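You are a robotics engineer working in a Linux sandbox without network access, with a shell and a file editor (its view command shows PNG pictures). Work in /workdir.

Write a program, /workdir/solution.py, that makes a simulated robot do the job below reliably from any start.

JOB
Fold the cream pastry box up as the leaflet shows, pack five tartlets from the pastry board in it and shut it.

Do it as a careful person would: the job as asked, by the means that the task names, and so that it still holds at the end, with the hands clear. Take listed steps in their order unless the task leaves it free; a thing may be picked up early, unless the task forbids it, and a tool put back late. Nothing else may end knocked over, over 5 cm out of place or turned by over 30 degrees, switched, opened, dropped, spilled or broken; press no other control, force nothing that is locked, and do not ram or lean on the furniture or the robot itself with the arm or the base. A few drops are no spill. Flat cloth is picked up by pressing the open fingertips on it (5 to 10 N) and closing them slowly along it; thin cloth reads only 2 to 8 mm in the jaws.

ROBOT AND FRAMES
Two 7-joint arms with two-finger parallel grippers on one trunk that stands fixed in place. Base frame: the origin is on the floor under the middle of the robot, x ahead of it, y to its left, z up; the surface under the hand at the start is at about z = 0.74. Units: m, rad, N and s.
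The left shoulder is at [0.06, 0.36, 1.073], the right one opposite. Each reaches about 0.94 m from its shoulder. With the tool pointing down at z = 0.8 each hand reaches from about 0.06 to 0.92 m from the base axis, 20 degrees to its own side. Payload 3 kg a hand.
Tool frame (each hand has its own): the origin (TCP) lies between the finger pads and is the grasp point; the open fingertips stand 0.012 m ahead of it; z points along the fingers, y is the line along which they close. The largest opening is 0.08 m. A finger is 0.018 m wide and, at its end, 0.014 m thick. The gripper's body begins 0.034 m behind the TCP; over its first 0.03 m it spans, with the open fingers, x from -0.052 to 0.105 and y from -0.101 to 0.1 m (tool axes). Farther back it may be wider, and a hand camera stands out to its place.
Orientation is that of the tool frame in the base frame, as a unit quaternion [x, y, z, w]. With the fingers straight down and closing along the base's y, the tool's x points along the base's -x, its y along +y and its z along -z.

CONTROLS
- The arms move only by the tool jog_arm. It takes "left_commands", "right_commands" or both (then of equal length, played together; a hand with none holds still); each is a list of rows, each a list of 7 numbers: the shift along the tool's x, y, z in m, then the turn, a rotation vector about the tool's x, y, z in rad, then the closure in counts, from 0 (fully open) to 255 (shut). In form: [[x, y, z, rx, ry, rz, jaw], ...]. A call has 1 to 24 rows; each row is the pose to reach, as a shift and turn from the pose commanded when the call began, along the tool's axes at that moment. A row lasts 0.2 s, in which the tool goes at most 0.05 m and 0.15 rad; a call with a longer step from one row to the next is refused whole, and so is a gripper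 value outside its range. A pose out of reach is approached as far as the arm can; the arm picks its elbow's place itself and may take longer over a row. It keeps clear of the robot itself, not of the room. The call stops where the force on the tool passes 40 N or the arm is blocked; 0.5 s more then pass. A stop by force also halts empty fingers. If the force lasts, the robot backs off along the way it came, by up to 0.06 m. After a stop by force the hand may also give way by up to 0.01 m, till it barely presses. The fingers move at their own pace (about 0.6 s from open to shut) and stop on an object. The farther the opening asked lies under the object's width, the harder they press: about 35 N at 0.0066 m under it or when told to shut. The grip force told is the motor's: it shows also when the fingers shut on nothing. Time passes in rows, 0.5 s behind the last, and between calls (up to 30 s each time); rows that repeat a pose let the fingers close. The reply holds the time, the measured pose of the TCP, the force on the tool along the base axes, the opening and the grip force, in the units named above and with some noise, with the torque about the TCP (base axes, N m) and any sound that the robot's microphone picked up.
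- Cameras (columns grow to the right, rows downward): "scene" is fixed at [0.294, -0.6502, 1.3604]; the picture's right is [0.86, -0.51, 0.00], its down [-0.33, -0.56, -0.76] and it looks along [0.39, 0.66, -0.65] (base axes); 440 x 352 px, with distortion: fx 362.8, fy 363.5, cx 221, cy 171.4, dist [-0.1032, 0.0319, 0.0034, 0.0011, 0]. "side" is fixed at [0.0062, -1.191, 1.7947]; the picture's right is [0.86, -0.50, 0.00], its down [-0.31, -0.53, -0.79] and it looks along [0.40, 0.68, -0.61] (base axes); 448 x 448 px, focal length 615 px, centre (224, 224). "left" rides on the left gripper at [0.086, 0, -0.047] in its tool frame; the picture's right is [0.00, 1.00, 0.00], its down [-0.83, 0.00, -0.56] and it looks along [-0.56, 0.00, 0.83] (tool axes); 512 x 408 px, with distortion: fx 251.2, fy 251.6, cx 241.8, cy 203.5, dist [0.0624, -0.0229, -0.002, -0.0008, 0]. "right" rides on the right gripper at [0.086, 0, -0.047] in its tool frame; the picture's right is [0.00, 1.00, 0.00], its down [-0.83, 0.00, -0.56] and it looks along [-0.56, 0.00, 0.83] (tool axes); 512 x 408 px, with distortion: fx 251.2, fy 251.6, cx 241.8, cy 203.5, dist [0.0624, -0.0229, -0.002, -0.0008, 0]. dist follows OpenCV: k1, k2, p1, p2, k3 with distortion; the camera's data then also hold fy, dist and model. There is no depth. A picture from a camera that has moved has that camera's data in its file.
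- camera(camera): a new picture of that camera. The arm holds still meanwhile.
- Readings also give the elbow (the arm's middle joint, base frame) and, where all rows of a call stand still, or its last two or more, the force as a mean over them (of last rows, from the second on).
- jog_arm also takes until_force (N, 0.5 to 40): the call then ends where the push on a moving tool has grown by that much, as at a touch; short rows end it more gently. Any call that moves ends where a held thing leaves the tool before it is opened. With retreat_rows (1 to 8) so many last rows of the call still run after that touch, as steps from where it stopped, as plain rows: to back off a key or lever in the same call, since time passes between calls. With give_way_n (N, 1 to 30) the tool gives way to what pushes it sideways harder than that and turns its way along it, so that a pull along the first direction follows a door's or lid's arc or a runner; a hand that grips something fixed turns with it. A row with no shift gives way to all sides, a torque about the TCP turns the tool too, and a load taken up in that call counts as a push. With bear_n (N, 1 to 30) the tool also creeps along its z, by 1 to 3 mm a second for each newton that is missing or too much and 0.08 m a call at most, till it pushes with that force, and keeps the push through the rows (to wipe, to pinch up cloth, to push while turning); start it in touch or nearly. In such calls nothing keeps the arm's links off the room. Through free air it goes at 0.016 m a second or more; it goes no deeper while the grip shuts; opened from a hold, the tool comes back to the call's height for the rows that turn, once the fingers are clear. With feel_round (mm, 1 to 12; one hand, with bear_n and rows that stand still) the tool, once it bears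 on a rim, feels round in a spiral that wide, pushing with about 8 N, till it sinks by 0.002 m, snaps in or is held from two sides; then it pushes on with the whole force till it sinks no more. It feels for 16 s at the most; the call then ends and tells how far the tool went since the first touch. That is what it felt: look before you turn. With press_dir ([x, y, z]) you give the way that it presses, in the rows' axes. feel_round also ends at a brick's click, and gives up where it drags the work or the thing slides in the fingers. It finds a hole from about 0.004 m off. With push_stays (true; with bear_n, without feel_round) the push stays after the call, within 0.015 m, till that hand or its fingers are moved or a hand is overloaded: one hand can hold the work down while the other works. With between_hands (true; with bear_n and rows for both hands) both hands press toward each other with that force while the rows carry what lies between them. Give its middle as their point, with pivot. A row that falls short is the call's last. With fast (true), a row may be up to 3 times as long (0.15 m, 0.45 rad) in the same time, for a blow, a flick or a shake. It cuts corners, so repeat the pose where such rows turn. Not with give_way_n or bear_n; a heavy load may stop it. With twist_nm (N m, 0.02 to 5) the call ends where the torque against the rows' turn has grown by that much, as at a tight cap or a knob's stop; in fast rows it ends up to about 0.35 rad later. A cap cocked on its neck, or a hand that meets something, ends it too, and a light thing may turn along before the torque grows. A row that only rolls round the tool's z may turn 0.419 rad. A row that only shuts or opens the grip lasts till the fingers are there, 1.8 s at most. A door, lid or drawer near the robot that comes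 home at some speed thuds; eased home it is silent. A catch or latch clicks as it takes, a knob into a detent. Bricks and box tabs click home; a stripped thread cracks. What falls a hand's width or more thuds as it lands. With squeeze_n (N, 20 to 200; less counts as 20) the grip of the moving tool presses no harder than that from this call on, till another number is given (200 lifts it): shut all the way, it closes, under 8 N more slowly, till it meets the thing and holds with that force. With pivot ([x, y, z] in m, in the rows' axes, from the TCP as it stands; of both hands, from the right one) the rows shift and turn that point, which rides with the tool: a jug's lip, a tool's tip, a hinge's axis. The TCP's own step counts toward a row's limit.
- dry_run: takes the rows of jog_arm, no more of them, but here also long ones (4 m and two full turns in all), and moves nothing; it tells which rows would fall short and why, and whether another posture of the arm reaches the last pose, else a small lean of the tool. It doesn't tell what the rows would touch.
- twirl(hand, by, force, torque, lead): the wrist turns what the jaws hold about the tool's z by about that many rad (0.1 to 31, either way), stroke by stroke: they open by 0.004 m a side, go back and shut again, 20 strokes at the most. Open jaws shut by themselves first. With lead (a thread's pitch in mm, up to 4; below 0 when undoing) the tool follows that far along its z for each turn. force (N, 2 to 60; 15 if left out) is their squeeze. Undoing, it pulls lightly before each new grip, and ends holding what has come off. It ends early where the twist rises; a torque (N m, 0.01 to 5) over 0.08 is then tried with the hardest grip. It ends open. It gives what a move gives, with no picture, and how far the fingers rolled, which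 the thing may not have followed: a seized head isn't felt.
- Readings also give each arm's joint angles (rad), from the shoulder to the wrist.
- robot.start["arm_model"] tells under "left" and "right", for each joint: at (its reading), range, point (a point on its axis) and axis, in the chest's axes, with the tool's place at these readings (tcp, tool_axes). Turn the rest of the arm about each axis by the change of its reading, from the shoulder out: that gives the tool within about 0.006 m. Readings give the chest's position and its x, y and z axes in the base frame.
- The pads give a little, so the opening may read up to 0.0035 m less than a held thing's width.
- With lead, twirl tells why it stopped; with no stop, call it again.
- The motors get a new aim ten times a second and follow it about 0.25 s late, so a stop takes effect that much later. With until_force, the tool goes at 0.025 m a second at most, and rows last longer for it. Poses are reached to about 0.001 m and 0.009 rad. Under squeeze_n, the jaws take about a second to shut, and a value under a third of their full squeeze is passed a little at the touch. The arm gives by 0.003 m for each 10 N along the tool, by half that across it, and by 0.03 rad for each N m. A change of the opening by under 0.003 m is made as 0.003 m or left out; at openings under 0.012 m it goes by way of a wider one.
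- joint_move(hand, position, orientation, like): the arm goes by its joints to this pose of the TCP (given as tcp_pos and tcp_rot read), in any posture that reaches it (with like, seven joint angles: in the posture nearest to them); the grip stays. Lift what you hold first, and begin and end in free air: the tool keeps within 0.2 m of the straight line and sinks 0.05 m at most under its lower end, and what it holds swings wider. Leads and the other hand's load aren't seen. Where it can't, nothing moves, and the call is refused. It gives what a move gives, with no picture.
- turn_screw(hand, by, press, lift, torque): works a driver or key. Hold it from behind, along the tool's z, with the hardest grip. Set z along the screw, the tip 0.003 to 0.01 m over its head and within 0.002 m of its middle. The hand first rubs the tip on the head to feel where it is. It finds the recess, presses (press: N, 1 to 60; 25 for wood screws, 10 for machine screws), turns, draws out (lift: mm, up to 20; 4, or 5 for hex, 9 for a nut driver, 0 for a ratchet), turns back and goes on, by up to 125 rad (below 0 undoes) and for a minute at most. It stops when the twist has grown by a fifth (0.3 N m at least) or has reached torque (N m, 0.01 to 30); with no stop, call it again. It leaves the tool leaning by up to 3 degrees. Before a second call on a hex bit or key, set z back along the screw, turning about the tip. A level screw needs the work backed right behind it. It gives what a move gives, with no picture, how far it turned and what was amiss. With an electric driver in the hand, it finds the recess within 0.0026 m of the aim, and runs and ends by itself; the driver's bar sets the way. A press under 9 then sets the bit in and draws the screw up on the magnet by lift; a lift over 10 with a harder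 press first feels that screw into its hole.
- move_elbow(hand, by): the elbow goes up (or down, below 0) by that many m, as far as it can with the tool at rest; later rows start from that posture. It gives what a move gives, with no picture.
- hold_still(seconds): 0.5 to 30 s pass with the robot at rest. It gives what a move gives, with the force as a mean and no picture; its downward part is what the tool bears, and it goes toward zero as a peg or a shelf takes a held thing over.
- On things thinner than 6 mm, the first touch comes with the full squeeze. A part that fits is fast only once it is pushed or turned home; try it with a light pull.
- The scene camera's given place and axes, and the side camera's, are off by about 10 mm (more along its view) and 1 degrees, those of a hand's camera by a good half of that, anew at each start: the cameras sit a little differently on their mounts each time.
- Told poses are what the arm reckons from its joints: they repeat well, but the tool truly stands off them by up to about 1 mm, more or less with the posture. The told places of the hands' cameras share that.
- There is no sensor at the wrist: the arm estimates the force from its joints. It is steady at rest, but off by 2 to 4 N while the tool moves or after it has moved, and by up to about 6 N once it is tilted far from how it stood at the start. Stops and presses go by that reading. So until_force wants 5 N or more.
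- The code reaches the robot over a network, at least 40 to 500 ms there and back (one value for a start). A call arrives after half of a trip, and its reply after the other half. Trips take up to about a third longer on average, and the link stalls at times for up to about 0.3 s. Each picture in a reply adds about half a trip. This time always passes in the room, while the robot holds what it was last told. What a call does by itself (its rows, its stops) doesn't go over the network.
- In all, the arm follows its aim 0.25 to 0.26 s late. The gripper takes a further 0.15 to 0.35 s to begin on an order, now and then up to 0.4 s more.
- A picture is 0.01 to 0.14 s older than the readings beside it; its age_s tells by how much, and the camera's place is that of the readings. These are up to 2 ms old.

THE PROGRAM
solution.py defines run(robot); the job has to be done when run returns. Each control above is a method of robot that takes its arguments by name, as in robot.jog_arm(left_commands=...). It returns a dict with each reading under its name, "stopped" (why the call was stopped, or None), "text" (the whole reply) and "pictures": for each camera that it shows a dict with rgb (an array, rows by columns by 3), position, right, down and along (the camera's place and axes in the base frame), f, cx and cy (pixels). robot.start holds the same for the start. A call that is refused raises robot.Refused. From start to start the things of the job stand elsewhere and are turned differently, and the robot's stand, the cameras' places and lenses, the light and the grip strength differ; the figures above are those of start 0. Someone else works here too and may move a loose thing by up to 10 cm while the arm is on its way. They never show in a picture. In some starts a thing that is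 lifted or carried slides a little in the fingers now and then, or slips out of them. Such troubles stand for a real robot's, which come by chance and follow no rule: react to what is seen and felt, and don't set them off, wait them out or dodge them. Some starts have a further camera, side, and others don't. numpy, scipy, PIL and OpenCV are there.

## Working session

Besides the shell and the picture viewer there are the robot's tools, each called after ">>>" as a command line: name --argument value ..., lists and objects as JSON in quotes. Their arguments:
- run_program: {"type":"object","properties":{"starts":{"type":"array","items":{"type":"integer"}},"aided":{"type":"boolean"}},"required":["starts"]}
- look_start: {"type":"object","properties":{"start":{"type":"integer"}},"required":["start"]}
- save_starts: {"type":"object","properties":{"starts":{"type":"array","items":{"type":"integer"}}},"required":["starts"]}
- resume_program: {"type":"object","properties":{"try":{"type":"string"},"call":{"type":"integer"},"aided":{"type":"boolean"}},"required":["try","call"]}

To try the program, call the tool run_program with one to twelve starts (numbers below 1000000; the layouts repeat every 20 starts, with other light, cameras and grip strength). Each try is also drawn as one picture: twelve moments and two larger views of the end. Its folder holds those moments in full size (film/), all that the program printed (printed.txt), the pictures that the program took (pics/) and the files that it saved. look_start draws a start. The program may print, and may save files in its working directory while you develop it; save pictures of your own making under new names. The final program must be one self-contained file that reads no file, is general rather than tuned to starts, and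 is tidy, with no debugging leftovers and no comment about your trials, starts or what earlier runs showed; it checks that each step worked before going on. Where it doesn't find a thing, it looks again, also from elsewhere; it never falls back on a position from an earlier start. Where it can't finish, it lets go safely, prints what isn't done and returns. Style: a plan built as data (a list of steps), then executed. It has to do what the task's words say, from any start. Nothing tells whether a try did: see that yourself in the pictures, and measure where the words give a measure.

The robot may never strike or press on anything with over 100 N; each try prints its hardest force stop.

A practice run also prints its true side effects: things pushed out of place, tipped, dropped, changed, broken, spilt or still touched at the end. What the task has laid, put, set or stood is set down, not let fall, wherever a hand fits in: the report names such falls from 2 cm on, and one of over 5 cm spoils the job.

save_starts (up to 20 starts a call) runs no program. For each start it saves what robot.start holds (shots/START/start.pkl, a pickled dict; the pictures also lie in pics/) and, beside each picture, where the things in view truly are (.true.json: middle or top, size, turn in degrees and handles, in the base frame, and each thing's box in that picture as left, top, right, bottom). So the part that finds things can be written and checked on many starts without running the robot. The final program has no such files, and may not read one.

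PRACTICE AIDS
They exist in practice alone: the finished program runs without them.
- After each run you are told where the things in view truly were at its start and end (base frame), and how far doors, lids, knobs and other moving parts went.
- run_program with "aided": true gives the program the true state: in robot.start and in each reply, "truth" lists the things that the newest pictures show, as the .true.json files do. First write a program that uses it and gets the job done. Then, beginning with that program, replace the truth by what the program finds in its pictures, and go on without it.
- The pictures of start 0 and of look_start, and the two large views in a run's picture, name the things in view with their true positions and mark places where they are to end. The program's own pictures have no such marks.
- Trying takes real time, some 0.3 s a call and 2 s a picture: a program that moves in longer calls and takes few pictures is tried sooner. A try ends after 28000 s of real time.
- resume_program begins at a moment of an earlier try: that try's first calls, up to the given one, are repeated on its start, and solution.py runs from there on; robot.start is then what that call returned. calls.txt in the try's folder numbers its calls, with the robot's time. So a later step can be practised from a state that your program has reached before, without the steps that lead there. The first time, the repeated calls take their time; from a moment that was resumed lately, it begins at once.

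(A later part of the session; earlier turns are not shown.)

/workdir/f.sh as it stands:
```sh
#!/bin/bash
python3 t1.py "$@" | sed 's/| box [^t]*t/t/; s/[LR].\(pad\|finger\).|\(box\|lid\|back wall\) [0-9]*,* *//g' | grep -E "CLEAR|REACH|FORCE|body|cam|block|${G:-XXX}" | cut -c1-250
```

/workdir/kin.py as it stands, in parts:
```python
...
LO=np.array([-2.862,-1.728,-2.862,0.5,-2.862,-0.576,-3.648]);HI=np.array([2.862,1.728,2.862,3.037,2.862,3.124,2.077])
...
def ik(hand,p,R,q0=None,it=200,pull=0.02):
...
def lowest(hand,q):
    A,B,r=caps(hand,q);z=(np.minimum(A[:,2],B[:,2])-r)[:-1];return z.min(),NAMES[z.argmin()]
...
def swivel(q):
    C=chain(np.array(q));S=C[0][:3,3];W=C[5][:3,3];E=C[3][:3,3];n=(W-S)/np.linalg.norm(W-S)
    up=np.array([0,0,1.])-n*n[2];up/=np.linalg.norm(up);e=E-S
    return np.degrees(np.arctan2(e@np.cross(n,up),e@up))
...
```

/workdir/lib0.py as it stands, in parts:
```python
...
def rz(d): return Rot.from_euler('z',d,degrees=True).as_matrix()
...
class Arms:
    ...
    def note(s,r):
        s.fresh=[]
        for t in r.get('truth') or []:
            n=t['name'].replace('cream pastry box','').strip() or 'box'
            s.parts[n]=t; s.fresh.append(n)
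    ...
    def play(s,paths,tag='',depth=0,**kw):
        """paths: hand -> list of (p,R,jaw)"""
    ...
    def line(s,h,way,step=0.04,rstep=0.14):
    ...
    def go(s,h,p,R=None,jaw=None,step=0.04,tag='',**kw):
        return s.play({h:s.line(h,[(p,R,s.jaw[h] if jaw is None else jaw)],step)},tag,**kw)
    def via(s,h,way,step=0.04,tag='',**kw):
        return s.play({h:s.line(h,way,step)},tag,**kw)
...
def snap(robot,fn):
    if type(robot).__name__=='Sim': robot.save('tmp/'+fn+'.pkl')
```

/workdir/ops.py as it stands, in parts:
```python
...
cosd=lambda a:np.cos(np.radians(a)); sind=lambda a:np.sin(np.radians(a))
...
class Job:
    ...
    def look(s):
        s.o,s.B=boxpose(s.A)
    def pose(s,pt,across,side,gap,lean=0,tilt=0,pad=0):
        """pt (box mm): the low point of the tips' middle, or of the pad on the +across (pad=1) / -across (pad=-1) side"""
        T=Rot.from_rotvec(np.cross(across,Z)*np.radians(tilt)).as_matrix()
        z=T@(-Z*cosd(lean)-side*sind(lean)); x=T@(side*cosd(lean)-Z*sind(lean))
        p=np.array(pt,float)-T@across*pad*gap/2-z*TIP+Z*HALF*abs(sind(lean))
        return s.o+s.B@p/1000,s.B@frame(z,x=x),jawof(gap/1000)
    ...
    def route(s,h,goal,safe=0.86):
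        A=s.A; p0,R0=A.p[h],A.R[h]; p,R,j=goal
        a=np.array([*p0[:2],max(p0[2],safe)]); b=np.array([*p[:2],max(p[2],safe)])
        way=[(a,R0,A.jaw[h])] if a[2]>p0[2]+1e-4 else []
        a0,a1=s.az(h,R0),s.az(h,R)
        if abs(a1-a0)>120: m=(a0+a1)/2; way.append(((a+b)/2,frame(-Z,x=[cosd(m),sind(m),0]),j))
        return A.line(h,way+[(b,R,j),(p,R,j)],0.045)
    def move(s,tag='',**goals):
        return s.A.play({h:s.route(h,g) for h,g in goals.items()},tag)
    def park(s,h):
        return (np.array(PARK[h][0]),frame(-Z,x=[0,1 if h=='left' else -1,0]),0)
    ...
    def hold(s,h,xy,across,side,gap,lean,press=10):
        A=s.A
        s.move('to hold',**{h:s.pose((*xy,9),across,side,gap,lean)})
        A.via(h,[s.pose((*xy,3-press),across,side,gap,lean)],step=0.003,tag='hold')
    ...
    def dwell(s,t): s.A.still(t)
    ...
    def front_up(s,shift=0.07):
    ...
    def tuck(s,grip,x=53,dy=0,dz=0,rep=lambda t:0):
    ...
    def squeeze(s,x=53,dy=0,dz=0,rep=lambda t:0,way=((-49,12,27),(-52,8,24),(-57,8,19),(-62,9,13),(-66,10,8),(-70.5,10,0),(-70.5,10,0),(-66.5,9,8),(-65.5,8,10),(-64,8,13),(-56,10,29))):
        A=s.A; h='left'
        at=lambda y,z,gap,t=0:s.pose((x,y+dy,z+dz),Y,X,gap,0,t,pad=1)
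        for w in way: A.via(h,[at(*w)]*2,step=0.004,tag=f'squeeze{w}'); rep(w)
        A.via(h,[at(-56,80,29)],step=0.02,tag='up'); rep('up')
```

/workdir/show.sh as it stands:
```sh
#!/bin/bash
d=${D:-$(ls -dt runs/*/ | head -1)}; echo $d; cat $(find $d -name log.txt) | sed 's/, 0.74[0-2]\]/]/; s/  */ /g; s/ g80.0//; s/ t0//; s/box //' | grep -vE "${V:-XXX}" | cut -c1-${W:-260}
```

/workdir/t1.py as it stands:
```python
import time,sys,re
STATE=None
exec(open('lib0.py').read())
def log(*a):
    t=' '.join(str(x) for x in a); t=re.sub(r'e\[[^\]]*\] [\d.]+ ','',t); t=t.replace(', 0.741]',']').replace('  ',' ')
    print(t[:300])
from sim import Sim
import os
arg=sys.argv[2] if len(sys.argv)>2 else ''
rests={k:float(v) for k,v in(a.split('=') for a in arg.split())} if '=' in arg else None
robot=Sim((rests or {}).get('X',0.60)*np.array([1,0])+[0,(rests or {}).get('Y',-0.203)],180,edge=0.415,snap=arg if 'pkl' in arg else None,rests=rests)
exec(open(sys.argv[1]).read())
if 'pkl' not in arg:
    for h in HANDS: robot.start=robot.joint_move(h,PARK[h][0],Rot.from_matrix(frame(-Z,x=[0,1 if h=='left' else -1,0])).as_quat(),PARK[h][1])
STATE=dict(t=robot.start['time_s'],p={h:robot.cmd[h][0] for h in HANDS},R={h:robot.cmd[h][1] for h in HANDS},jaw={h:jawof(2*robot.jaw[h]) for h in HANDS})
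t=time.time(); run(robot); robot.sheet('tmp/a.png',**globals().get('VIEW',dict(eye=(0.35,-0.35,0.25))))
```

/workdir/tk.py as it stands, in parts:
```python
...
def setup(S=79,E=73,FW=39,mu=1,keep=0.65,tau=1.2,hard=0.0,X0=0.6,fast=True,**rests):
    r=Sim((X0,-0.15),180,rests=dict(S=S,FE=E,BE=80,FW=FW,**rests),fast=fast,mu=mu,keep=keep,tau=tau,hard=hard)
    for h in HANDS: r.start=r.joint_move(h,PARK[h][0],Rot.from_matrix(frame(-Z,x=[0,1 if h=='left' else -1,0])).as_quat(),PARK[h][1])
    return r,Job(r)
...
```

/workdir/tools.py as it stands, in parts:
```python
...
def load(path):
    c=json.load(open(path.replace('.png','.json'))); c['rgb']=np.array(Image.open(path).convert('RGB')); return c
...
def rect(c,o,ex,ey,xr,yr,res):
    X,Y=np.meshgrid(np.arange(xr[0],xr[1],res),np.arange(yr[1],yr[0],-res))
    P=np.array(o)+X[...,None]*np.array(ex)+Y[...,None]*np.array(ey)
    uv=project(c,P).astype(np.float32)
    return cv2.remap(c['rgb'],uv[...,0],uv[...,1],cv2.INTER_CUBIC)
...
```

```bash
cd /workdir; W=320 ./show.sh | sed 's/[LR]BE=[0-9]* //g'
```

```text
runs/043_start0/
state restored
[269.1] l: e[-0.1 -0.6 -1. ] 0.6 F[-1. 0.5 2. ] | [0.525, -0.134] -177.0 FW=90 IW=101 LS=90 RFE=90 RS=89 WT=78
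[270.5] press52 l: e[0.4 0.1 0.3] 0.4 F[-0.9 0.9 3.5] g79.8 | [0.525, -0.134] -177.0 FW=90 IW=98 LS=90 RFE=90 RS=89 WT=81 heard: click, click
1.0]];heard: click, click;stops so far: 1, the hardest at 40 N
[271.5] press50 l: e[ 0.4 -0. 2.2] 0.4 F[-2.1 2.5 6.6] g79.8 | [0.525, -0.134] -177.0 FW=90 IW=98 LS=90 RFE=90 RS=89 WT=81
1.0]];stops so far: 1, the hardest at 40 N
[272.6] press48 l: e[ 0.7 -0.7 3.8] 0.4 F[-2.7 3.5 9.3] g79.8 | [0.525, -0.134] -177.0 FW=90 IW=98 LS=90 RFE=91 RS=89 WT=81
.0001, 1.0]];stops so far: 1, the hardest at 40 N
[273.6] press46 l: e[ 0.7 -0.8 5.6] 0.4 F[-1.7 4. 12.5] g79.8 | [0.525, -0.134] -177.0 FW=90 IW=97 LS=90 RFE=91 RS=89 WT=82
.0001, 1.0]];stops so far: 1, the hardest at 40 N
[274.6] press44 l: e[ 0.7 -0.8 7.3] 0.4 F[-3.4 3.4 14.6] g79.8 | [0.525, -0.134] -177.0 FW=90 IW=94 LS=90 RFE=91 RS=89 WT=85
.0001, 1.0]];stops so far: 1, the hardest at 40 N
[275.7] press42 l: e[ 0.6 -1. 9.2] 0.4 F[-4.8 4.8 19. ] g79.8 | [0.525, -0.134] -177.0 FW=91 IW=92 LS=90 RFE=91 RS=89 WT=88
.0001, 1.0]];stops so far: 1, the hardest at 40 N
[277.7] off l: e[ 0.3 -0.6 -1. ] 0.6 F[-0.1 -0.1 0.6] | [0.525, -0.134] -177.0 FW=89 IW=91 LS=90 RFE=90 RS=89 WT=88
[279.7] l: e[ 0.9 -1. 0.3] 0.6 F[-0.4 1. 0.3] | [0.525, -0.134] -177.0 FW=89 IW=91 LS=90 RFE=90 RS=89 WT=88
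[281.3] still L [-0.3, 0.97, 0.51] R [0.6, 0.92, 0.45] [0.525, -0.134] -177.0 FW=89 IW=91 LS=90 RFE=90 RS=89 WT=88
```

```bash
cd /workdir
tail -1 runs/043_start0/calls.txt
cat > x.py <<'E'
import json,glob,numpy as np,cv2,pickle
from tools import *
ims=[]
for n in range(20):
    T={}
    for f in glob.glob(f'shots/{n}/pics/*.true.json'):
        for t in json.load(open(f))['things']:
            T[t['name']+(str(t['centre']) if t['name']=='tartlet' else '')]=t
    b=T['cream pastry box']; bd=T.get('pastry board'); tt=np.array([t['centre'][:2] for k,t in T.items() if k.startswith('tartlet')])
    print(n,b['centre'][:2],b['yaw'],bd and (bd['centre'][:2],bd['yaw']),len(tt),tt.min(0),tt.max(0),[k for k in T if not k.startswith(('cream','tartlet','pastry b'))])
    c=load(f'shots/{n}/pics/000_scene.png')
    a=rect(c,(0,0,0.74),(0,-1,0),(1,0,0),(-0.55,0.65),(0.3,1.2),0.004)
    for x in(0.4,0.5,0.8,0.9): cv2.line(a,(0,int((1.2-x)/0.004)),(300,int((1.2-x)/0.004)),(0,0,255),1)
    for y in(0,-0.4): cv2.line(a,(int((0.55-y)/0.004),0),(int((0.55-y)/0.004),300),(0,0,255),1)
    ims.append(cv2.putText(a,str(n),(3,14),0,0.5,(255,0,0),2))
cv2.imwrite('tmp/b.png',np.vstack([np.hstack(ims[i:i+5]) for i in range(0,20,5)])[...,::-1])
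E
python3 x.py
```

```text
126 281.3 s hold_still
0 [0.665, -0.058] 169.0 None 5 [0.557 0.164] [0.717 0.28 ] []
1 [0.592, -0.176] 169.0 ([0.642, 0.241], -113.0) 5 [0.549 0.171] [0.704 0.294] []
2 [0.658, -0.16] -180.0 ([0.69, 0.264], 157.0) 5 [0.62  0.203] [0.743 0.357] []
3 [0.682, -0.168] 178.0 ([0.64, 0.102], -85.0) 5 [0.56  0.055] [0.727 0.145] []
4 [0.68, -0.269] 143.0 ([0.644, 0.122], -52.0) 5 [0.587 0.039] [0.735 0.18 ] []
5 [0.699, -0.012] -170.0 None 5 [0.644 0.234] [0.805 0.348] []
6 [0.706, -0.226] 119.0 None 5 [0.663 0.114] [0.812 0.246] []
7 [0.692, -0.195] 140.0 ([0.582, 0.14], -124.0) 5 [0.49  0.059] [0.639 0.196] []
8 [0.635, -0.189] -125.0 ([0.662, 0.274], 109.0) 5 [0.569 0.222] [0.728 0.339] []
9 [0.681, -0.176] -178.0 ([0.72, 0.187], 64.0) 5 [0.662 0.133] [0.813 0.26 ] []
10 [0.695, -0.199] 164.0 ([0.736, 0.21], 176.0) 5 [0.69  0.129] [0.78  0.296] []
11 [0.693, -0.293] -163.0 None 5 [0.694 0.109] [0.777 0.276] []
12 [0.698, -0.251] -173.0 None 5 [0.743 0.008] [0.826 0.176] []
13 [0.631, -0.102] 162.0 None 5 [0.589 0.168] [0.749 0.283] []
14 [0.679, -0.044] 176.0 None 5 [0.541 0.275] [0.68  0.424] []
15 [0.684, -0.161] -151.0 None 5 [0.675 0.197] [0.819 0.343] []
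16 [0.557, -0.168] 165.0 ([0.644, 0.173], -86.0) 5 [0.563 0.127] [0.731 0.216] []
17 [0.642, -0.057] 144.0 None 5 [0.588 0.205] [0.745 0.324] []
18 [0.638, -0.123] -162.0 ([0.689, 0.235], -18.0) 5 [0.638 0.142] [0.753 0.302] []
19 [0.678, -0.194] 171.0 None 5 [0.69 0.11] [0.815 0.263] []
```

View /workdir/tmp/b.png

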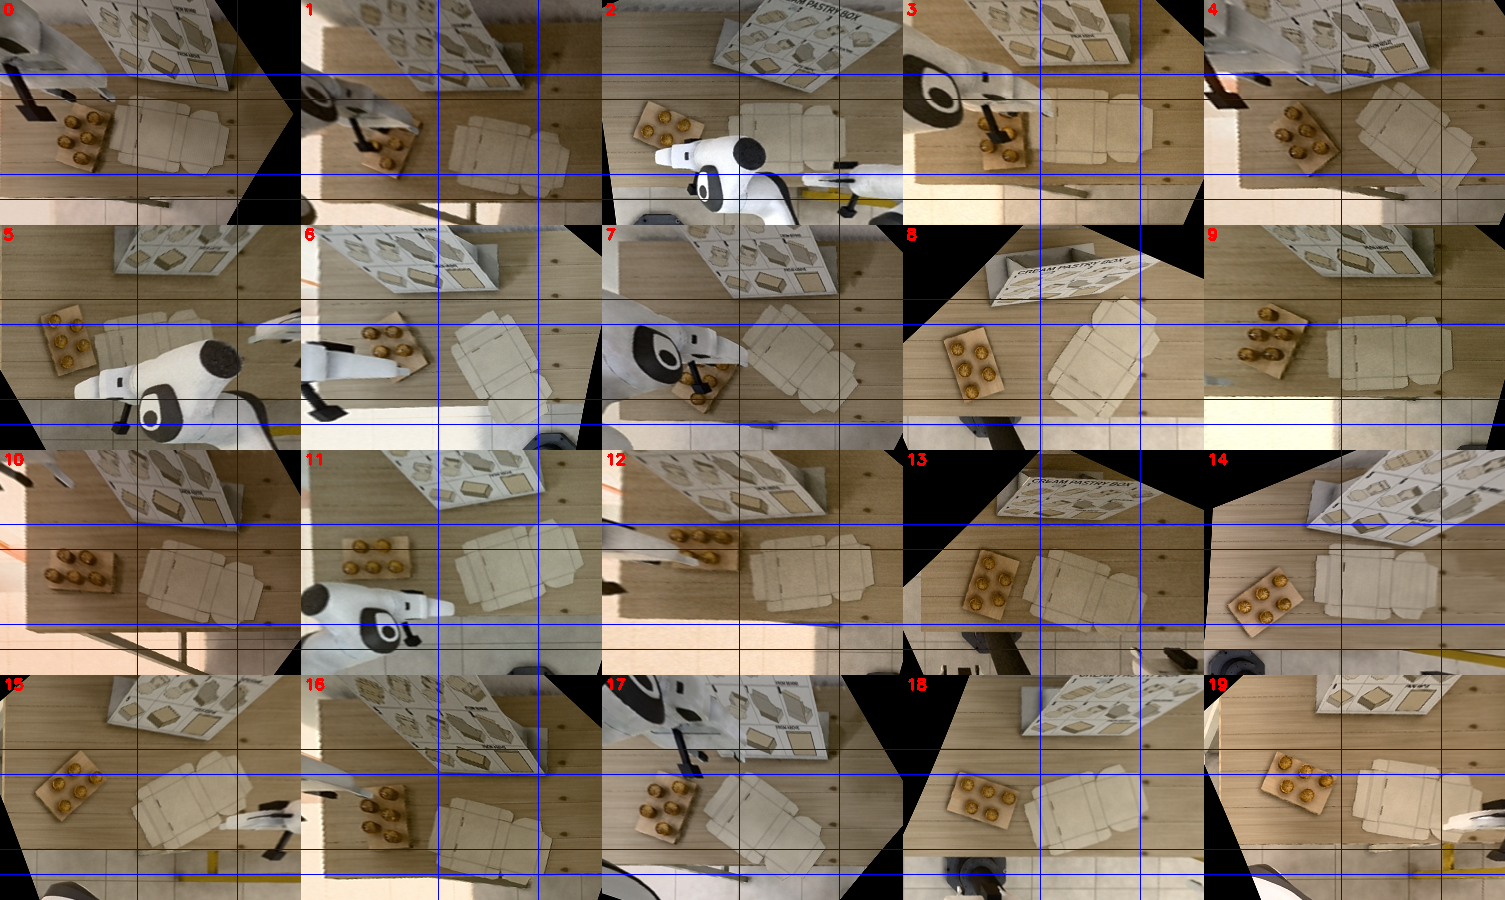

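```bash
cd /workdir; cat >> kin.py <<'E'
def margin(q): return float(np.minimum(q-LO,HI-q).min())
def postures(hand,p,R,n=40,seed=0):
    """distinct IK solutions sorted by swivel"""
    rng=np.random.default_rng(seed); out={}
    for k in range(n):
        q0=np.array([rng.uniform(-1.8,1.8),rng.uniform(0.2,1.4),rng.uniform(-1.8,1.8),2.2,rng.uniform(-1.5,1.5),1.0,rng.uniform(-3,1.5)])
        q,e=ik(hand,p,R,q0,it=120)
        if e<1e-3 and q[1]>0:
            key=(round(swivel(q)/15),abs(q[4])>2)
            if key not in out or margin(q)>margin(out[key]): out[key]=q
    return [out[k] for k in sorted(out)]
E
cat > x.py <<'E'
import kin
r,J=setup()
def show(tag,h,g):
    print(tag); 
    for q in kin.postures(h,g[0],g[1],30):
        if kin.margin(q)>0.12 and abs(q[4])<2.2: print('   sw %4.0f'%kin.swivel(q),np.round(q,2),'m %.2f'%kin.margin(q),'low %.2f %s'%kin.lowest(h,q))
J.o=np.array([0.58,-0.135,0.74])
show('near wing','right',J.pose((130,226,12),X,Y,80,15,-25,pad=1))
show('far wing','right',J.pose((-130,226,12),-X,Y,80,15,-25,pad=1))
show('holder','left',J.pose((0,175,3),X,-Y,80,22))
E
python3 tk.py x.py
```

```text
near wing
   sw  -50 [ 1.37  0.92 -1.19  2.64  2.14  0.99 -3.14] m 0.40 low 0.77 hand
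   sw  -33 [ 1.17  0.65 -1.05  2.61  2.09  0.75 -3.29] m 0.36 low 0.77 hand
   sw  -16 [ 0.79  0.43 -0.71  2.57  2.08  0.52 -3.46] m 0.19 low 0.77 hand
   sw   20 [-0.84  0.56  0.59  2.78 -0.24 -0.44 -1.77] m 0.14 low 0.77 hand
   sw   27 [-0.98  0.62  0.78  2.78  0.05 -0.43 -2.05] m 0.14 low 0.77 hand
   sw   56 [-1.6   1.09  1.03  2.55 -2.09  0.42 -0.46] m 0.49 low 0.77 hand
far wing
   sw  -57 [ 0.64  1.27 -1.07  1.4   1.14  1.66 -2.11] m 0.46 low 0.77 hand
   sw  -23 [ 0.31  0.96 -0.5   1.45  0.64  1.37 -1.92] m 0.77 low 0.77 hand
   sw  -16 [ 0.19  0.91 -0.34  1.46  0.51  1.33 -1.86] m 0.81 low 0.77 hand
   sw   -3 [-0.02  0.88 -0.07  1.47  0.3   1.27 -1.75] m 0.85 low 0.77 hand
   sw   12 [-0.29  0.9   0.27  1.48  0.03  1.24 -1.59] m 0.83 low 0.77 hand
   sw   25 [-0.49  0.97  0.54  1.47 -0.21  1.25 -1.46] m 0.76 low 0.77 hand
   sw   41 [-0.68  1.1   0.81  1.46 -0.48  1.32 -1.31] m 0.63 low 0.77 hand
   sw   65 [-0.86  1.37  1.16  1.42 -0.87  1.49 -1.14] m 0.35 low 0.77 hand
   sw   68 [-0.87  1.41  1.2   1.42 -0.91  1.52 -1.12] m 0.32 low 0.77 hand
holder
   sw   -9 [ 0.93  1.43 -0.16  0.64  0.53  0.83 -0.95] m 0.14 low 0.76 cam
   sw    3 [ 0.85  1.41  0.06  0.66  0.27  0.79 -0.89] m 0.16 low 0.76 cam
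   sw   15 [ 0.77  1.42  0.26  0.67  0.02  0.78 -0.81] m 0.17 low 0.76 cam
   sw   24 [ 0.71  1.45  0.41  0.66 -0.17  0.79 -0.76] m 0.16 low 0.76 cam
   sw   43 [ 0.61  1.52  0.73  0.64 -0.56  0.83 -0.65] m 0.14 low 0.76 cam
```

```bash
cd /workdir
cat >> ops.py <<'E'
    def turned(s,g,c,axis,a,d=(0,0,0)):
        """pose g turned by a degrees about the box-frame axis through c, then shifted by d"""
        T=Rot.from_rotvec(s.B@axis*np.radians(a)).as_matrix(); c=s.o+s.B@np.array(c)/1000
        return c+T@(g[0]-c)+s.B@np.array(d)/1000,T@g[1],g[2]
    def front(s,gap,z=14): return s.pose((53,-70.5,z),Y,X,gap)
    def carry(s,goal,yaw=180):
        A=s.A; A.go('left',A.p['left']+Z*0.004,tag='up'); s.o=np.array([*goal,s.o[2]]); s.B=rz(yaw)
        A.via('left',[s.front(0,18),s.front(0)],step=0.012,tag='carry')
    def lid_up(s,x=-55):
        A=s.A; h='right'; L=226
        at=lambda y,z,t,gap=36,pad=1:s.pose((x,y,z),Y,-X,gap,0,t,pad=pad)
        end=lambda b,r=L:np.array([74+r*cosd(b),1.5+r*sind(b)])
        tip=lambda a:s.turned(s.front(0),(0,-75.5,0),X,a)
        A.play({'left':[tip(a) for a in(2,4,6)],h:s.route(h,at(315,40,-20,80))},'tip')
        A.via(h,[at(312,22,-20,80),at(296,22,-20,80)],step=0.008,tag='under')
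        A.play({'left':[tip(a) for a in(5,4,3,2,1,0)],h:[at(296-k/2,22+2*k,-20,80) for k in range(1,7)]},'catch')
        up=lambda b:at(*(end(b)+(-4*max(0,1-b/70)+1.5*sind(b),-9)),-20*max(0,1-b/70),max(30,80-b))
        A.via(h,[up(b) for b in range(15,91,5)],step=0.02,tag='lid up')
        down=lambda b:at(*(end(b,212)+(-1.5*sind(b),1.5)),0,40,-1)
        A.via(h,[down(b) for b in(*range(75,0,-8),1)],step=0.03,tag='lid back'); s.dwell(4)
        A.via(h,[down(b) for b in(8,16,26)],step=0.03,tag='off')
    def hold_lid(s,x,z): return s.pose((x,176,z),X,-Y,80,22)
    def wing(s,sx,end=152,z0=10):
        A=s.A; h='right'; u=X*sx; L=40; hx=-25*sx
        at=lambda r,z,t=0,l=15:s.pose((sx*(92+r),226,z),u,Y,80,l,t,pad=1)
        s.move('to wing',left=s.hold_lid(hx,45),right=at(L+14,30,-20)); A.via(h,[at(L+10,z0,-20),at(L-3.5,z0,-20)],step=0.008,tag='under')
        A.play({'left':A.line('left',[s.hold_lid(hx,22)],0.008)+[s.hold_lid(hx,z) for z in range(19,-9,-3)],h:[at(L-3.5,z0,-20)]*4+[at(L-3.5-k*0.7,z0,-20) for k in range(10)]},'catch')
        r=31
        arc=lambda t:at(L*cosd(t)+1.5*sind(t)-(9*np.tan(np.radians(max(0,20-t/4)))+3*max(0,1-t/80)),1.5+L*sind(t)-9,-max(0,20-t/4)) if t<=90 else at(r*cosd(t)+1.5*sind(t),1.5+r*sind(t)-1.5*cosd(t))
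        A.via(h,[arc(t) for t in range(30,91,6)],step=0.008,tag='wing up')
        A.via(h,[arc(t) for t in np.linspace(98,end,9)],step=0.008,tag='wing over'); s.dwell(6)
        A.via(h,[at(r*cosd(end)+8,r*sind(end)+10),at(4,L+2),at(22,L+14)],step=0.012,tag='off')
        A.via('left',[s.hold_lid(hx,45)],step=0.008,tag='lift')
    def flap(s,end=106,z0=22):
        A=s.A; h='right'; L=40
        at=lambda r,z,l=22:s.pose((40,260+r+8.7*cosd(l),z-17*sind(l)),X,Y,12,l)
        s.move('to flap',left=s.hold_lid(-20,45),right=at(L+14,50)); A.via(h,[at(L+12,z0),at(L-4.5,z0)],step=0.008,tag='under')
        A.play({'left':A.line('left',[s.hold_lid(-20,22)],0.008)+[s.hold_lid(-20,z) for z in range(19,-9,-3)],h:[at(L-4.5-k*0.8,z0) for k in range(14)]},'catch')
        r=lambda t:L-9 if t>60 else L-9-2*(60-t)/30
        A.via(h,[at(r(t)*cosd(t)+1.5*sind(t),1.5+r(t)*sind(t)-1.5*cosd(t)) for t in np.linspace(48,end,10)],step=0.008,tag='flap over'); s.dwell(3)
        A.via(h,[at(25,35),at(35,60)],step=0.012,tag='off')
        A.via('left',[s.hold_lid(-20,45)],step=0.008,tag='lift')
E
cat > e3.py <<'E'
exec(open('ops.py').read())
VIEW=dict(eye=(0.45,0.2,0.15),at=(0,0.14,0.06))
def run(robot):
    s=Job(robot); A=s.A
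    s.move(left=s.front(30,60)); A.via('left',[s.front(30)]+[s.front(0)]*4,step=0.015,tag='take')
    s.carry((0.58,-0.135)); s.lid_up()
    A.via('left',[s.front(30)]*3+[s.front(30,70)],step=0.02,tag='let go'); snap(robot,'lidup')
    for sx in(-1,1): s.look(); s.wing(sx)
    s.look(); s.flap(); snap(robot,'wings')
E
cat > x.py <<'E'
exec(open('ops.py').read())
def run(robot):
    s=Job(robot); A=s.A
    grip=s.front_up(); s.tuck(grip); s.squeeze()
    at=lambda g,r:s.pose((-96.5,45,1.5+r),-X,Y,g,20,0)
    A.via('right',[at(30,27)]*3+[at(30,80)],step=0.02,tag='let go')
    s.move(left=s.park('left'),right=s.park('right')); snap(robot,'tray')
E
./f.sh x.py "S=78 FE=72 BE=82 X=0.528"
cat > g.sh <<'E'
#!/bin/bash
python3 t1.py "$@" | sed 's/[LR][BF]E=[0-9]* //g; s/[LR]S=[0-9]* //g; s/\(FW\|WT\|IW\)=[0-9]* //g; s/L.pad.|\(front\|inner\) wall [0-9]*,* *//g; s/, 0.74[12]\]/]/; s/ g80.0//; s/finger/f/g' | grep -vE "${V:-XXX}" | cut -c1-${W:-230}
E
chmod +x g.sh; ./g.sh e3.py tmp/tray.pkl
```

```text
state restored
[56.4] l: F[0. 0. 0.] g30.0 | box [0.528, -0.134] 180.0 t0 {}
[58.5] take l: F[-0.  0.5 0.6] g9.1 | box [0.528, -0.135] -180.0 t0 {}
[59.2] up l: F[ 0. -0. -0.5] g9.1 | box [0.528, -0.134, 0.744] 180.0 t1 {}
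[60.9] carry l: F[-0.1 0.5 0.6] g9.1 | box [0.58, -0.136] 180.0 t0 {}
[64.2] tip l: F[-0. -0.1 -0.4] g9.1 r: F[-0. 0. 0.] | box [0.58, -0.135, 0.748] 179.9 t5 BW=-1 lid=-1 {}
[65.9] under r: F[ 0.6 -2.4 0.1] g80.2 | box [0.58, -0.134, 0.748] -180.0 t5 BW=-1 lid=-1 {R.pada|lid flap 2}
[67.6] catch l: F[-1.  3.8 0.5] g9.1 r: F[ 0.8 -3.3 -0. ] g80.3 | box [0.58, -0.134] -179.9 t0 BW=5 lid=5 LF=1 {R.pada|lid flap 3}
[71.3] lid up r: F[-0. -0. -0.] g30.0 | box [0.58, -0.136] -180.0 t0 BW=1 lid=4 {R.pada|lid flap 7}
[74.4] lid back r: F[ 0. -0.  0.1] g40.0 | box [0.58, -0.136] 180.0 t0 lid=1 {}
[75.0] still L [-0.1, 0.5, 0.7] R [0.0, -0.0, 0.1] box [0.58, -0.136] 180.0 t0 lid=1 WT=84
[76.3] off r: F[ 0. -0. -0.] g40.0 | box [0.58, -0.136] 180.0 t0 BW=1 lid=4 {}
[78.0] let go l: F[-0. -0. -0.] g30.0 | box [0.58, -0.135] 180.0 t0 BW=1 lid=4 {}
[81.5] to wing l: F[-0. 0. 0.] r: F[-0. -0. 0.] g80.0 | box [0.58, -0.135] 180.0 t0 BW=1 lid=4 {}
[83.0] under r: F[ 0.2 -0.1 0. ] | box [0.579, -0.134] 179.1 t0 BW=1 lid=4 {R.padb|left lid wing 0}
[86.3] catch l: F[-1. -0.6 27. ] r: F[ 7.2 -0.7 -2.3] g80.7 | box [0.579, -0.133] 178.6 t0 LLW=13 {R.padb|left lid wing 8, L.padb|lid 13, L.pada|lid 14}
[89.0] wing up r: F[ 0. -0. -0.] | box [0.579, -0.133] 178.6 t0 {L.pada|lid 14, L.padb|lid 13, R.padb|left lid wing 5}
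[91.3] wing over r: F[ 0. -0. 0.] | box [0.579, -0.133] 178.6 t0 {L.pada|lid 14, L.padb|lid 13}
[91.9] still L [-0.5, -0.3, 27.0] R [0.0, 0.0, 0.0] box [0.579, -0.133] 178.6 t0 WT=85
[93.6] off r: F[-0. 0. -0.] | box [0.579, -0.133] 178.6 t0 {L.pada|lid 14, L.padb|lid 13}
[95.5] lift l: F[-0. -0. -0.] | box [0.579, -0.133] 178.6 t0 BW=1 lid=4 {L.pada|lid 9, L.padb|lid 9}
[97.8] to wing l: F[ 0. -0. -0.] r: F[ 0. -0. 0.] g80.0 | box [0.579, -0.133] 178.6 t0 BW=1 lid=4 CLEAR -4 block block ..10.. CLEAR -6 block block left REACH 31 q=[ 0.76 1.48 0.3  0.5 -0.02 0.95 -0.83] {L.block|right block 125}
[99.3] under r: F[-0.2 -0.1 0. ] | box [0.58, -0.131] 179.5 t0 BW=1 lid=4 {R.pada|right lid wing 0}
[102.6] catch l: F[ 1. -0.6 27. ] r: F[-7.2 -0.5 -2.4] g80.7 | box [0.58, -0.13] 180.0 t0 RLW=13 left REACH 42 q=[ 0.77 1.5  0.29 0.5 -0.01 0.94 -0.84] ..14.. left REACH 42 q=[ 0.77 1.5  0.29 0.5 -0.01 0.94 -0.84] left REACH 50 q
[105.3] wing up r: F[-0. 0. -0.] | box [0.58, -0.13] 180.0 t0 {L.pada|lid 13, L.padb|lid 14, R.pada|right lid wing 5}
[107.6] wing over r: F[-0. 0. 0.] | box [0.58, -0.13] 180.0 t0 {L.pada|lid 13, L.padb|lid 14}
[108.2] still L [0.5, -0.3, 27.0] R [-0.0, 0.0, 0.0] box [0.58, -0.13] 180.0 t0 WT=85
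[109.9] off r: F[ 0. -0. -0.] | box [0.58, -0.13] 180.0 t0 {L.pada|lid 13, L.padb|lid 14}
[111.8] lift l: F[ 0. -0. -0.] | box [0.58, -0.13] 180.0 t0 BW=1 lid=4 left REACH 50 q=[ 0.78 1.59 0.29 0.5 -0.  0.93 -0.85] ..7.. left REACH 50 q=[ 0.78 1.59 0.29 0.5 -0.  0.93 -0.85] left REACH 31 q=[ 0.77 1.48 0.28 0.5 -0.  0.9
[113.7] to flap l: F[ 0. -0. 0.] r: F[-0. 0. 0.] g12.0 | box [0.58, -0.13] 180.0 t0 BW=1 lid=4 {}
[115.6] under r: F[-0. -0. 0.] g12.0 | box [0.58, -0.13] 180.0 t0 BW=1 lid=4 {}
[118.9] catch l: F[ 0. -0.6 27. ] r: F[-0. -0. -0.] g12.0 | box [0.58, -0.13] 180.0 t0 left REACH 6 q=[ 0.76 1.47 0.28 0.5  0.  0.92 -0.82] ..14.. left REACH 6 q=[ 0.76 1.47 0.28 0.5  0.  0.92 -0.82] left REACH 50 q=[ 0.78 1.59 0
[121.4] flap over r: F[-0. -0. 0.] g12.0 | box [0.58, -0.13] 180.0 t0 {L.pada|lid 14, L.padb|lid 14}
[122.0] still L [0.0, -0.4, 27.0] R [0.0, -0.0, 0.0] box [0.58, -0.13] 180.0 t0 WT=85
[123.7] off r: F[ 0. 0. -0.] g12.0 | box [0.58, -0.13] 180.0 t0 {L.pada|lid 14, L.padb|lid 14}
[125.6] lift l: F[ 0. -0. -0.] | box [0.58, -0.13] 180.0 t0 BW=1 lid=4 left REACH 50 q=[ 0.78 1.57 0.28 0.5 -0.  0.91 -0.83] ..6.. left REACH 50 q=[ 0.78 1.57 0.28 0.5 -0.  0.91 -0.83] left REACH 6 q=[ 0.76 1.47 0.28 0.5 -0.  0.92
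```

```bash
cd /workdir; python3 - <<'E'
s=open('ops.py').read()
i=s.index("    def lid_up(")
s=s[:i]+'''    def lid_up(s,x=-55):
        A=s.A; h='right'; L=226
        at=lambda y,z,t,gap=36,pad=1:s.pose((x,y,z),Y,-X,gap,0,t,pad=pad)
        end=lambda b,r=L:np.array([74+r*cosd(b),1.5+r*sind(b)])
        tip=lambda a:s.turned(s.front(0),(0,-75.5,0),X,a)
        A.play({'left':[tip(a) for a in(2,4,6,7)],h:s.route(h,at(315,40,-28,80))},'tip')
        A.via(h,[at(312,12,-28,80),at(291,12,-28,80)],step=0.008,tag='under')
        A.play({'left':[tip(a) for a in(6,5,4,3,2,1,0)]},'catch')
        lean=lambda b:28*np.clip((75-b)/45,0,1)
        up=lambda b:at(*(end(b)+(1.5*sind(b)-16*sind(lean(b))-lean(b)/20,-16*cosd(lean(b)))),-lean(b),np.clip(110-b,36,80))
        A.via(h,[up(b) for b in range(10,91,5)],step=0.02,tag='lid up')
        down=lambda b:at(*(end(b,212)+(-1.5*sind(b),1.5)),0,40,-1)
        A.via(h,[down(b) for b in(*range(75,0,-8),2)],step=0.03,tag='lid back'); s.dwell(3)
        A.via(h,[down(b) for b in(8,16,26)],step=0.03,tag='off')
    def hold_lid(s,x,y,z): return s.pose((x,y,z),X,-Y,80,22)
    def wing(s,sx,end=152):
        A=s.A; h='right'; u=X*sx; L=40; r=31; hold=lambda z:s.hold_lid(0,152,z)
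        at=lambda r,z,t=0,l=12:s.pose((sx*(92+r),224,z),u,Y,80,l,t,pad=1)
        lean=lambda t:26*np.clip((85-t)/50,0,1)
        arc=lambda t:at(L*cosd(t)+1.5*sind(t)-10*sind(lean(t))-lean(t)/9,1.5+L*sind(t)-10*cosd(lean(t)),-lean(t)) if t<=90 else at(r*cosd(t)+1.5*sind(t),1.5+r*sind(t)-1.5*cosd(t))
        s.move('to wing',left=hold(40),right=at(L+18,30,-26)); A.via(h,[at(L+10,3,-26),arc(15)],step=0.008,tag='under')
        A.play({'left':A.line('left',[hold(19)],0.008)+[hold(z) for z in range(16,-8,-3)]},'catch')
        A.via(h,[arc(t) for t in range(20,91,5)],step=0.008,tag='wing up')
        A.via(h,[arc(t) for t in np.linspace(98,end,9)],step=0.008,tag='wing over'); s.dwell(6)
        A.via(h,[at(r*cosd(end)+8,r*sind(end)+10),at(4,L+2),at(22,L+14)],step=0.012,tag='off')
        A.via('left',[hold(40)],step=0.008,tag='lift')
    def flap(s,end=106):
        A=s.A; h='right'; L=40; r=31; hold=lambda z:s.hold_lid(20,176,z)
        at=lambda r,z,l=24:s.pose((-20,260+r+8.7*cosd(l),z-17*sind(l)),X,Y,12,l)
        arc=lambda t:at(L*cosd(t)+1.5*sind(t)-4-np.clip(80-t,0,45)/12,1.5+L*sind(t)-9) if t<=66 else at(r*cosd(t)+1.5*sind(t),1.5+r*sind(t)-1.5*cosd(t))
        s.move('to flap',left=hold(45),right=at(L+14,50)); A.via(h,[at(L+12,13),arc(30)],step=0.008,tag='under')
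        A.play({'left':A.line('left',[hold(22)],0.008)+[hold(z) for z in range(19,-8,-3)]},'catch')
        A.via(h,[arc(t) for t in range(36,end+1,5)],step=0.008,tag='flap over'); s.dwell(3)
        A.via(h,[at(25,35),at(35,60)],step=0.012,tag='off')
        A.via('left',[hold(45)],step=0.008,tag='lift')
'''
open('ops.py','w').write(s)
E
sed -i 's/s.carry((0.58,-0.135))/s.carry((0.56,-0.10))/' e3.py; V="still|lift|take|carry| up l" ./g.sh e3.py tmp/tray.pkl
```

```text
state restored
[56.4] l: F[0. 0. 0.] g30.0 | box [0.528, -0.134] 180.0 t0 {}
[64.0] tip l: F[-0. -0.1 -0.4] g9.1 r: F[0. 0. 0.] | box [0.56, -0.1, 0.749] 179.9 t6 BW=-1 lid=-1 {}
[65.9] under r: F[ 0. -0. -0.] | box [0.56, -0.1, 0.749] 179.9 t6 BW=-1 lid=-1 {}
[67.8] catch l: F[0. 0. 0.1] g9.1 | box [0.56, -0.101] 180.0 t0 BW=4 lid=4 LF=1 {R.pada|lid flap 0}
[71.7] lid up r: F[ 0.3 -1.2 -0.1] g36.2 | box [0.56, -0.1, 0.744] -179.8 t1 BW=56 lid=41 LF=2 {R.pada|lid flap 2}
[74.8] lid back r: F[-0.  0.1 0.4] g40.0 | box [0.56, -0.101] -180.0 t0 lid=3 {R.pada|lid flap 1, R.padb|lid flap 0, R.fb|lid flap 0}
[76.7] off r: F[-0. -0. -0.] g40.0 | box [0.56, -0.101] 180.0 t0 BW=8 lid=12 {}
[78.4] let go l: F[-0. -0. -0.] g30.0 | box [0.56, -0.1] 180.0 t0 BW=8 lid=12 {}
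[81.9] to wing l: F[-0. 0. 0.] r: F[-0. -0. 0.] g80.0 | box [0.56, -0.1] 180.0 t0 BW=8 lid=12 {}
[83.8] under r: F[ 5.7 -0.  5.8] g80.2 | box [0.56, -0.1, 0.743] 179.8 t1 BW=7 lid=11 {R.fb|table 16}
[86.5] catch l: F[-0.3 -1.3 20.1] | box [0.56, -0.103, 0.763] 179.9 t13 BW=7 LLW=19 lid=7 {R.fb|table 10, L.pada|lid 11, L.padb|lid 11, R.padb|left lid wing 4}
[90.0] wing up r: F[ 3.9 -0.1 0.8] g80.4 | box [0.56, -0.103, 0.765] 179.6 t14 BW=7 LLW=85 lid=7 {R.fb|table 5, L.pada|lid 10, L.padb|lid 10, R.padb|left lid wing 7}
[92.3] wing over r: F[1.8 0.1 4.9] g80.2 | box [0.56, -0.103, 0.765] 179.6 t14 BW=7 LLW=145 lid=7 CLEAR 8 block block {L.pada|lid 10, L.padb|lid 10, R.padb|left lid wing 5}
[94.6] off r: F[-0. 0. -0.] | box [0.56, -0.103, 0.765] 179.6 t14 BW=7 LLW=85 lid=7 {L.pada|lid 10, L.padb|lid 10, R.padb|left lid wing 4}
[98.6] to wing l: F[ 0. -0. -0.] r: F[ 0. -0. 0.] g80.0 | box [0.56, -0.1] 179.7 t0 BW=8 LLW=85 lid=12 CLEAR 7 block block ..3.. CLEAR 7 block block right REACH 12 q=[-0.38 0.4  0.26 2.92 -0.31 -0.58 -1.48] {}
[100.5] under r: F[-5.6 0.  5.8] g80.2 | box [0.56, -0.1, 0.743] 179.9 t1 BW=7 LLW=85 lid=11 right REACH 16 q=[-0.41 0.44 0.3  2.91 -0.26 -0.58 -1.53] ..7.. right REACH 16 q=[-0.41 0.44 0.3  2.91 -0.26 -0.58 -1.53] right REACH 10 
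[103.2] catch l: F[ 0.4 -1.3 20. ] | box [0.56, -0.102, 0.764] 179.8 t13 BW=7 LLW=85 lid=7 RLW=19 {R.fa|table 10, L.pada|lid 11, L.padb|lid 11, R.pada|right lid wing 4}
[106.7] wing up r: F[-3.8 -0.  0.1] g80.4 | box [0.56, -0.103, 0.765] -180.0 t14 BW=7 LLW=85 lid=7 RLW=85 right REACH 7 q=[-0.56 0.55 0.49 2.82 -0.07 -0.58 -1.74] right REACH 2 q=[-0.57 0.54 0.49 2.83 -0.07 -0.58 -1.73] {R.fa|tabl
[109.0] wing over r: F[-2.  0.1 4.7] g80.2 | box [0.56, -0.102, 0.765] -179.9 t14 BW=7 LLW=85 lid=7 RLW=146 CLEAR 8 block block {L.pada|lid 10, L.padb|lid 10, R.pada|right lid wing 5}
[111.3] off r: F[ 0. -0. -0.] | box [0.56, -0.102, 0.765] -179.9 t14 BW=7 LLW=85 lid=7 RLW=85 {L.pada|lid 10, L.padb|lid 10, R.pada|right lid wing 4}
[115.1] to flap l: F[-0. -0. -0.] r: F[-0. 0. 0.] g12.0 | box [0.56, -0.1] 180.0 t0 BW=8 LLW=85 lid=12 RLW=85 {}
[117.4] under r: F[-0. -0. 0.] g12.0 | box [0.56, -0.1] 180.0 t0 BW=8 LLW=85 lid=12 RLW=85 {}
[120.3] catch l: F[ 0. -2.1 19.6] | box [0.56, -0.102, 0.764] -180.0 t14 BW=7 LLW=85 lid=6 LF=35 RLW=85 {L.pada|lid 11, L.padb|lid 11, R.fa|lid flap 6, R.fb|lid flap 2}
[123.8] flap over r: F[ 0.8 -7.5 -3.8] g11.9 | box [0.559, -0.101, 0.764] -179.7 t13 BW=7 LLW=85 lid=6 LF=97 RLW=85 {L.pada|lid 11, L.padb|lid 11, R.fa|lid flap 4, R.fb|lid flap 3, R.pada|lid flap 6, R.padb|lid flap 3}
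[126.1] off r: F[ 0. 0. -0.] g12.0 | box [0.559, -0.101, 0.765] -179.7 t14 BW=7 LLW=85 lid=7 LF=51 RLW=85 {L.pada|lid 10, L.padb|lid 10, R.pada|lid flap 4, R.padb|lid flap 1, R.fa|lid flap 2}
```

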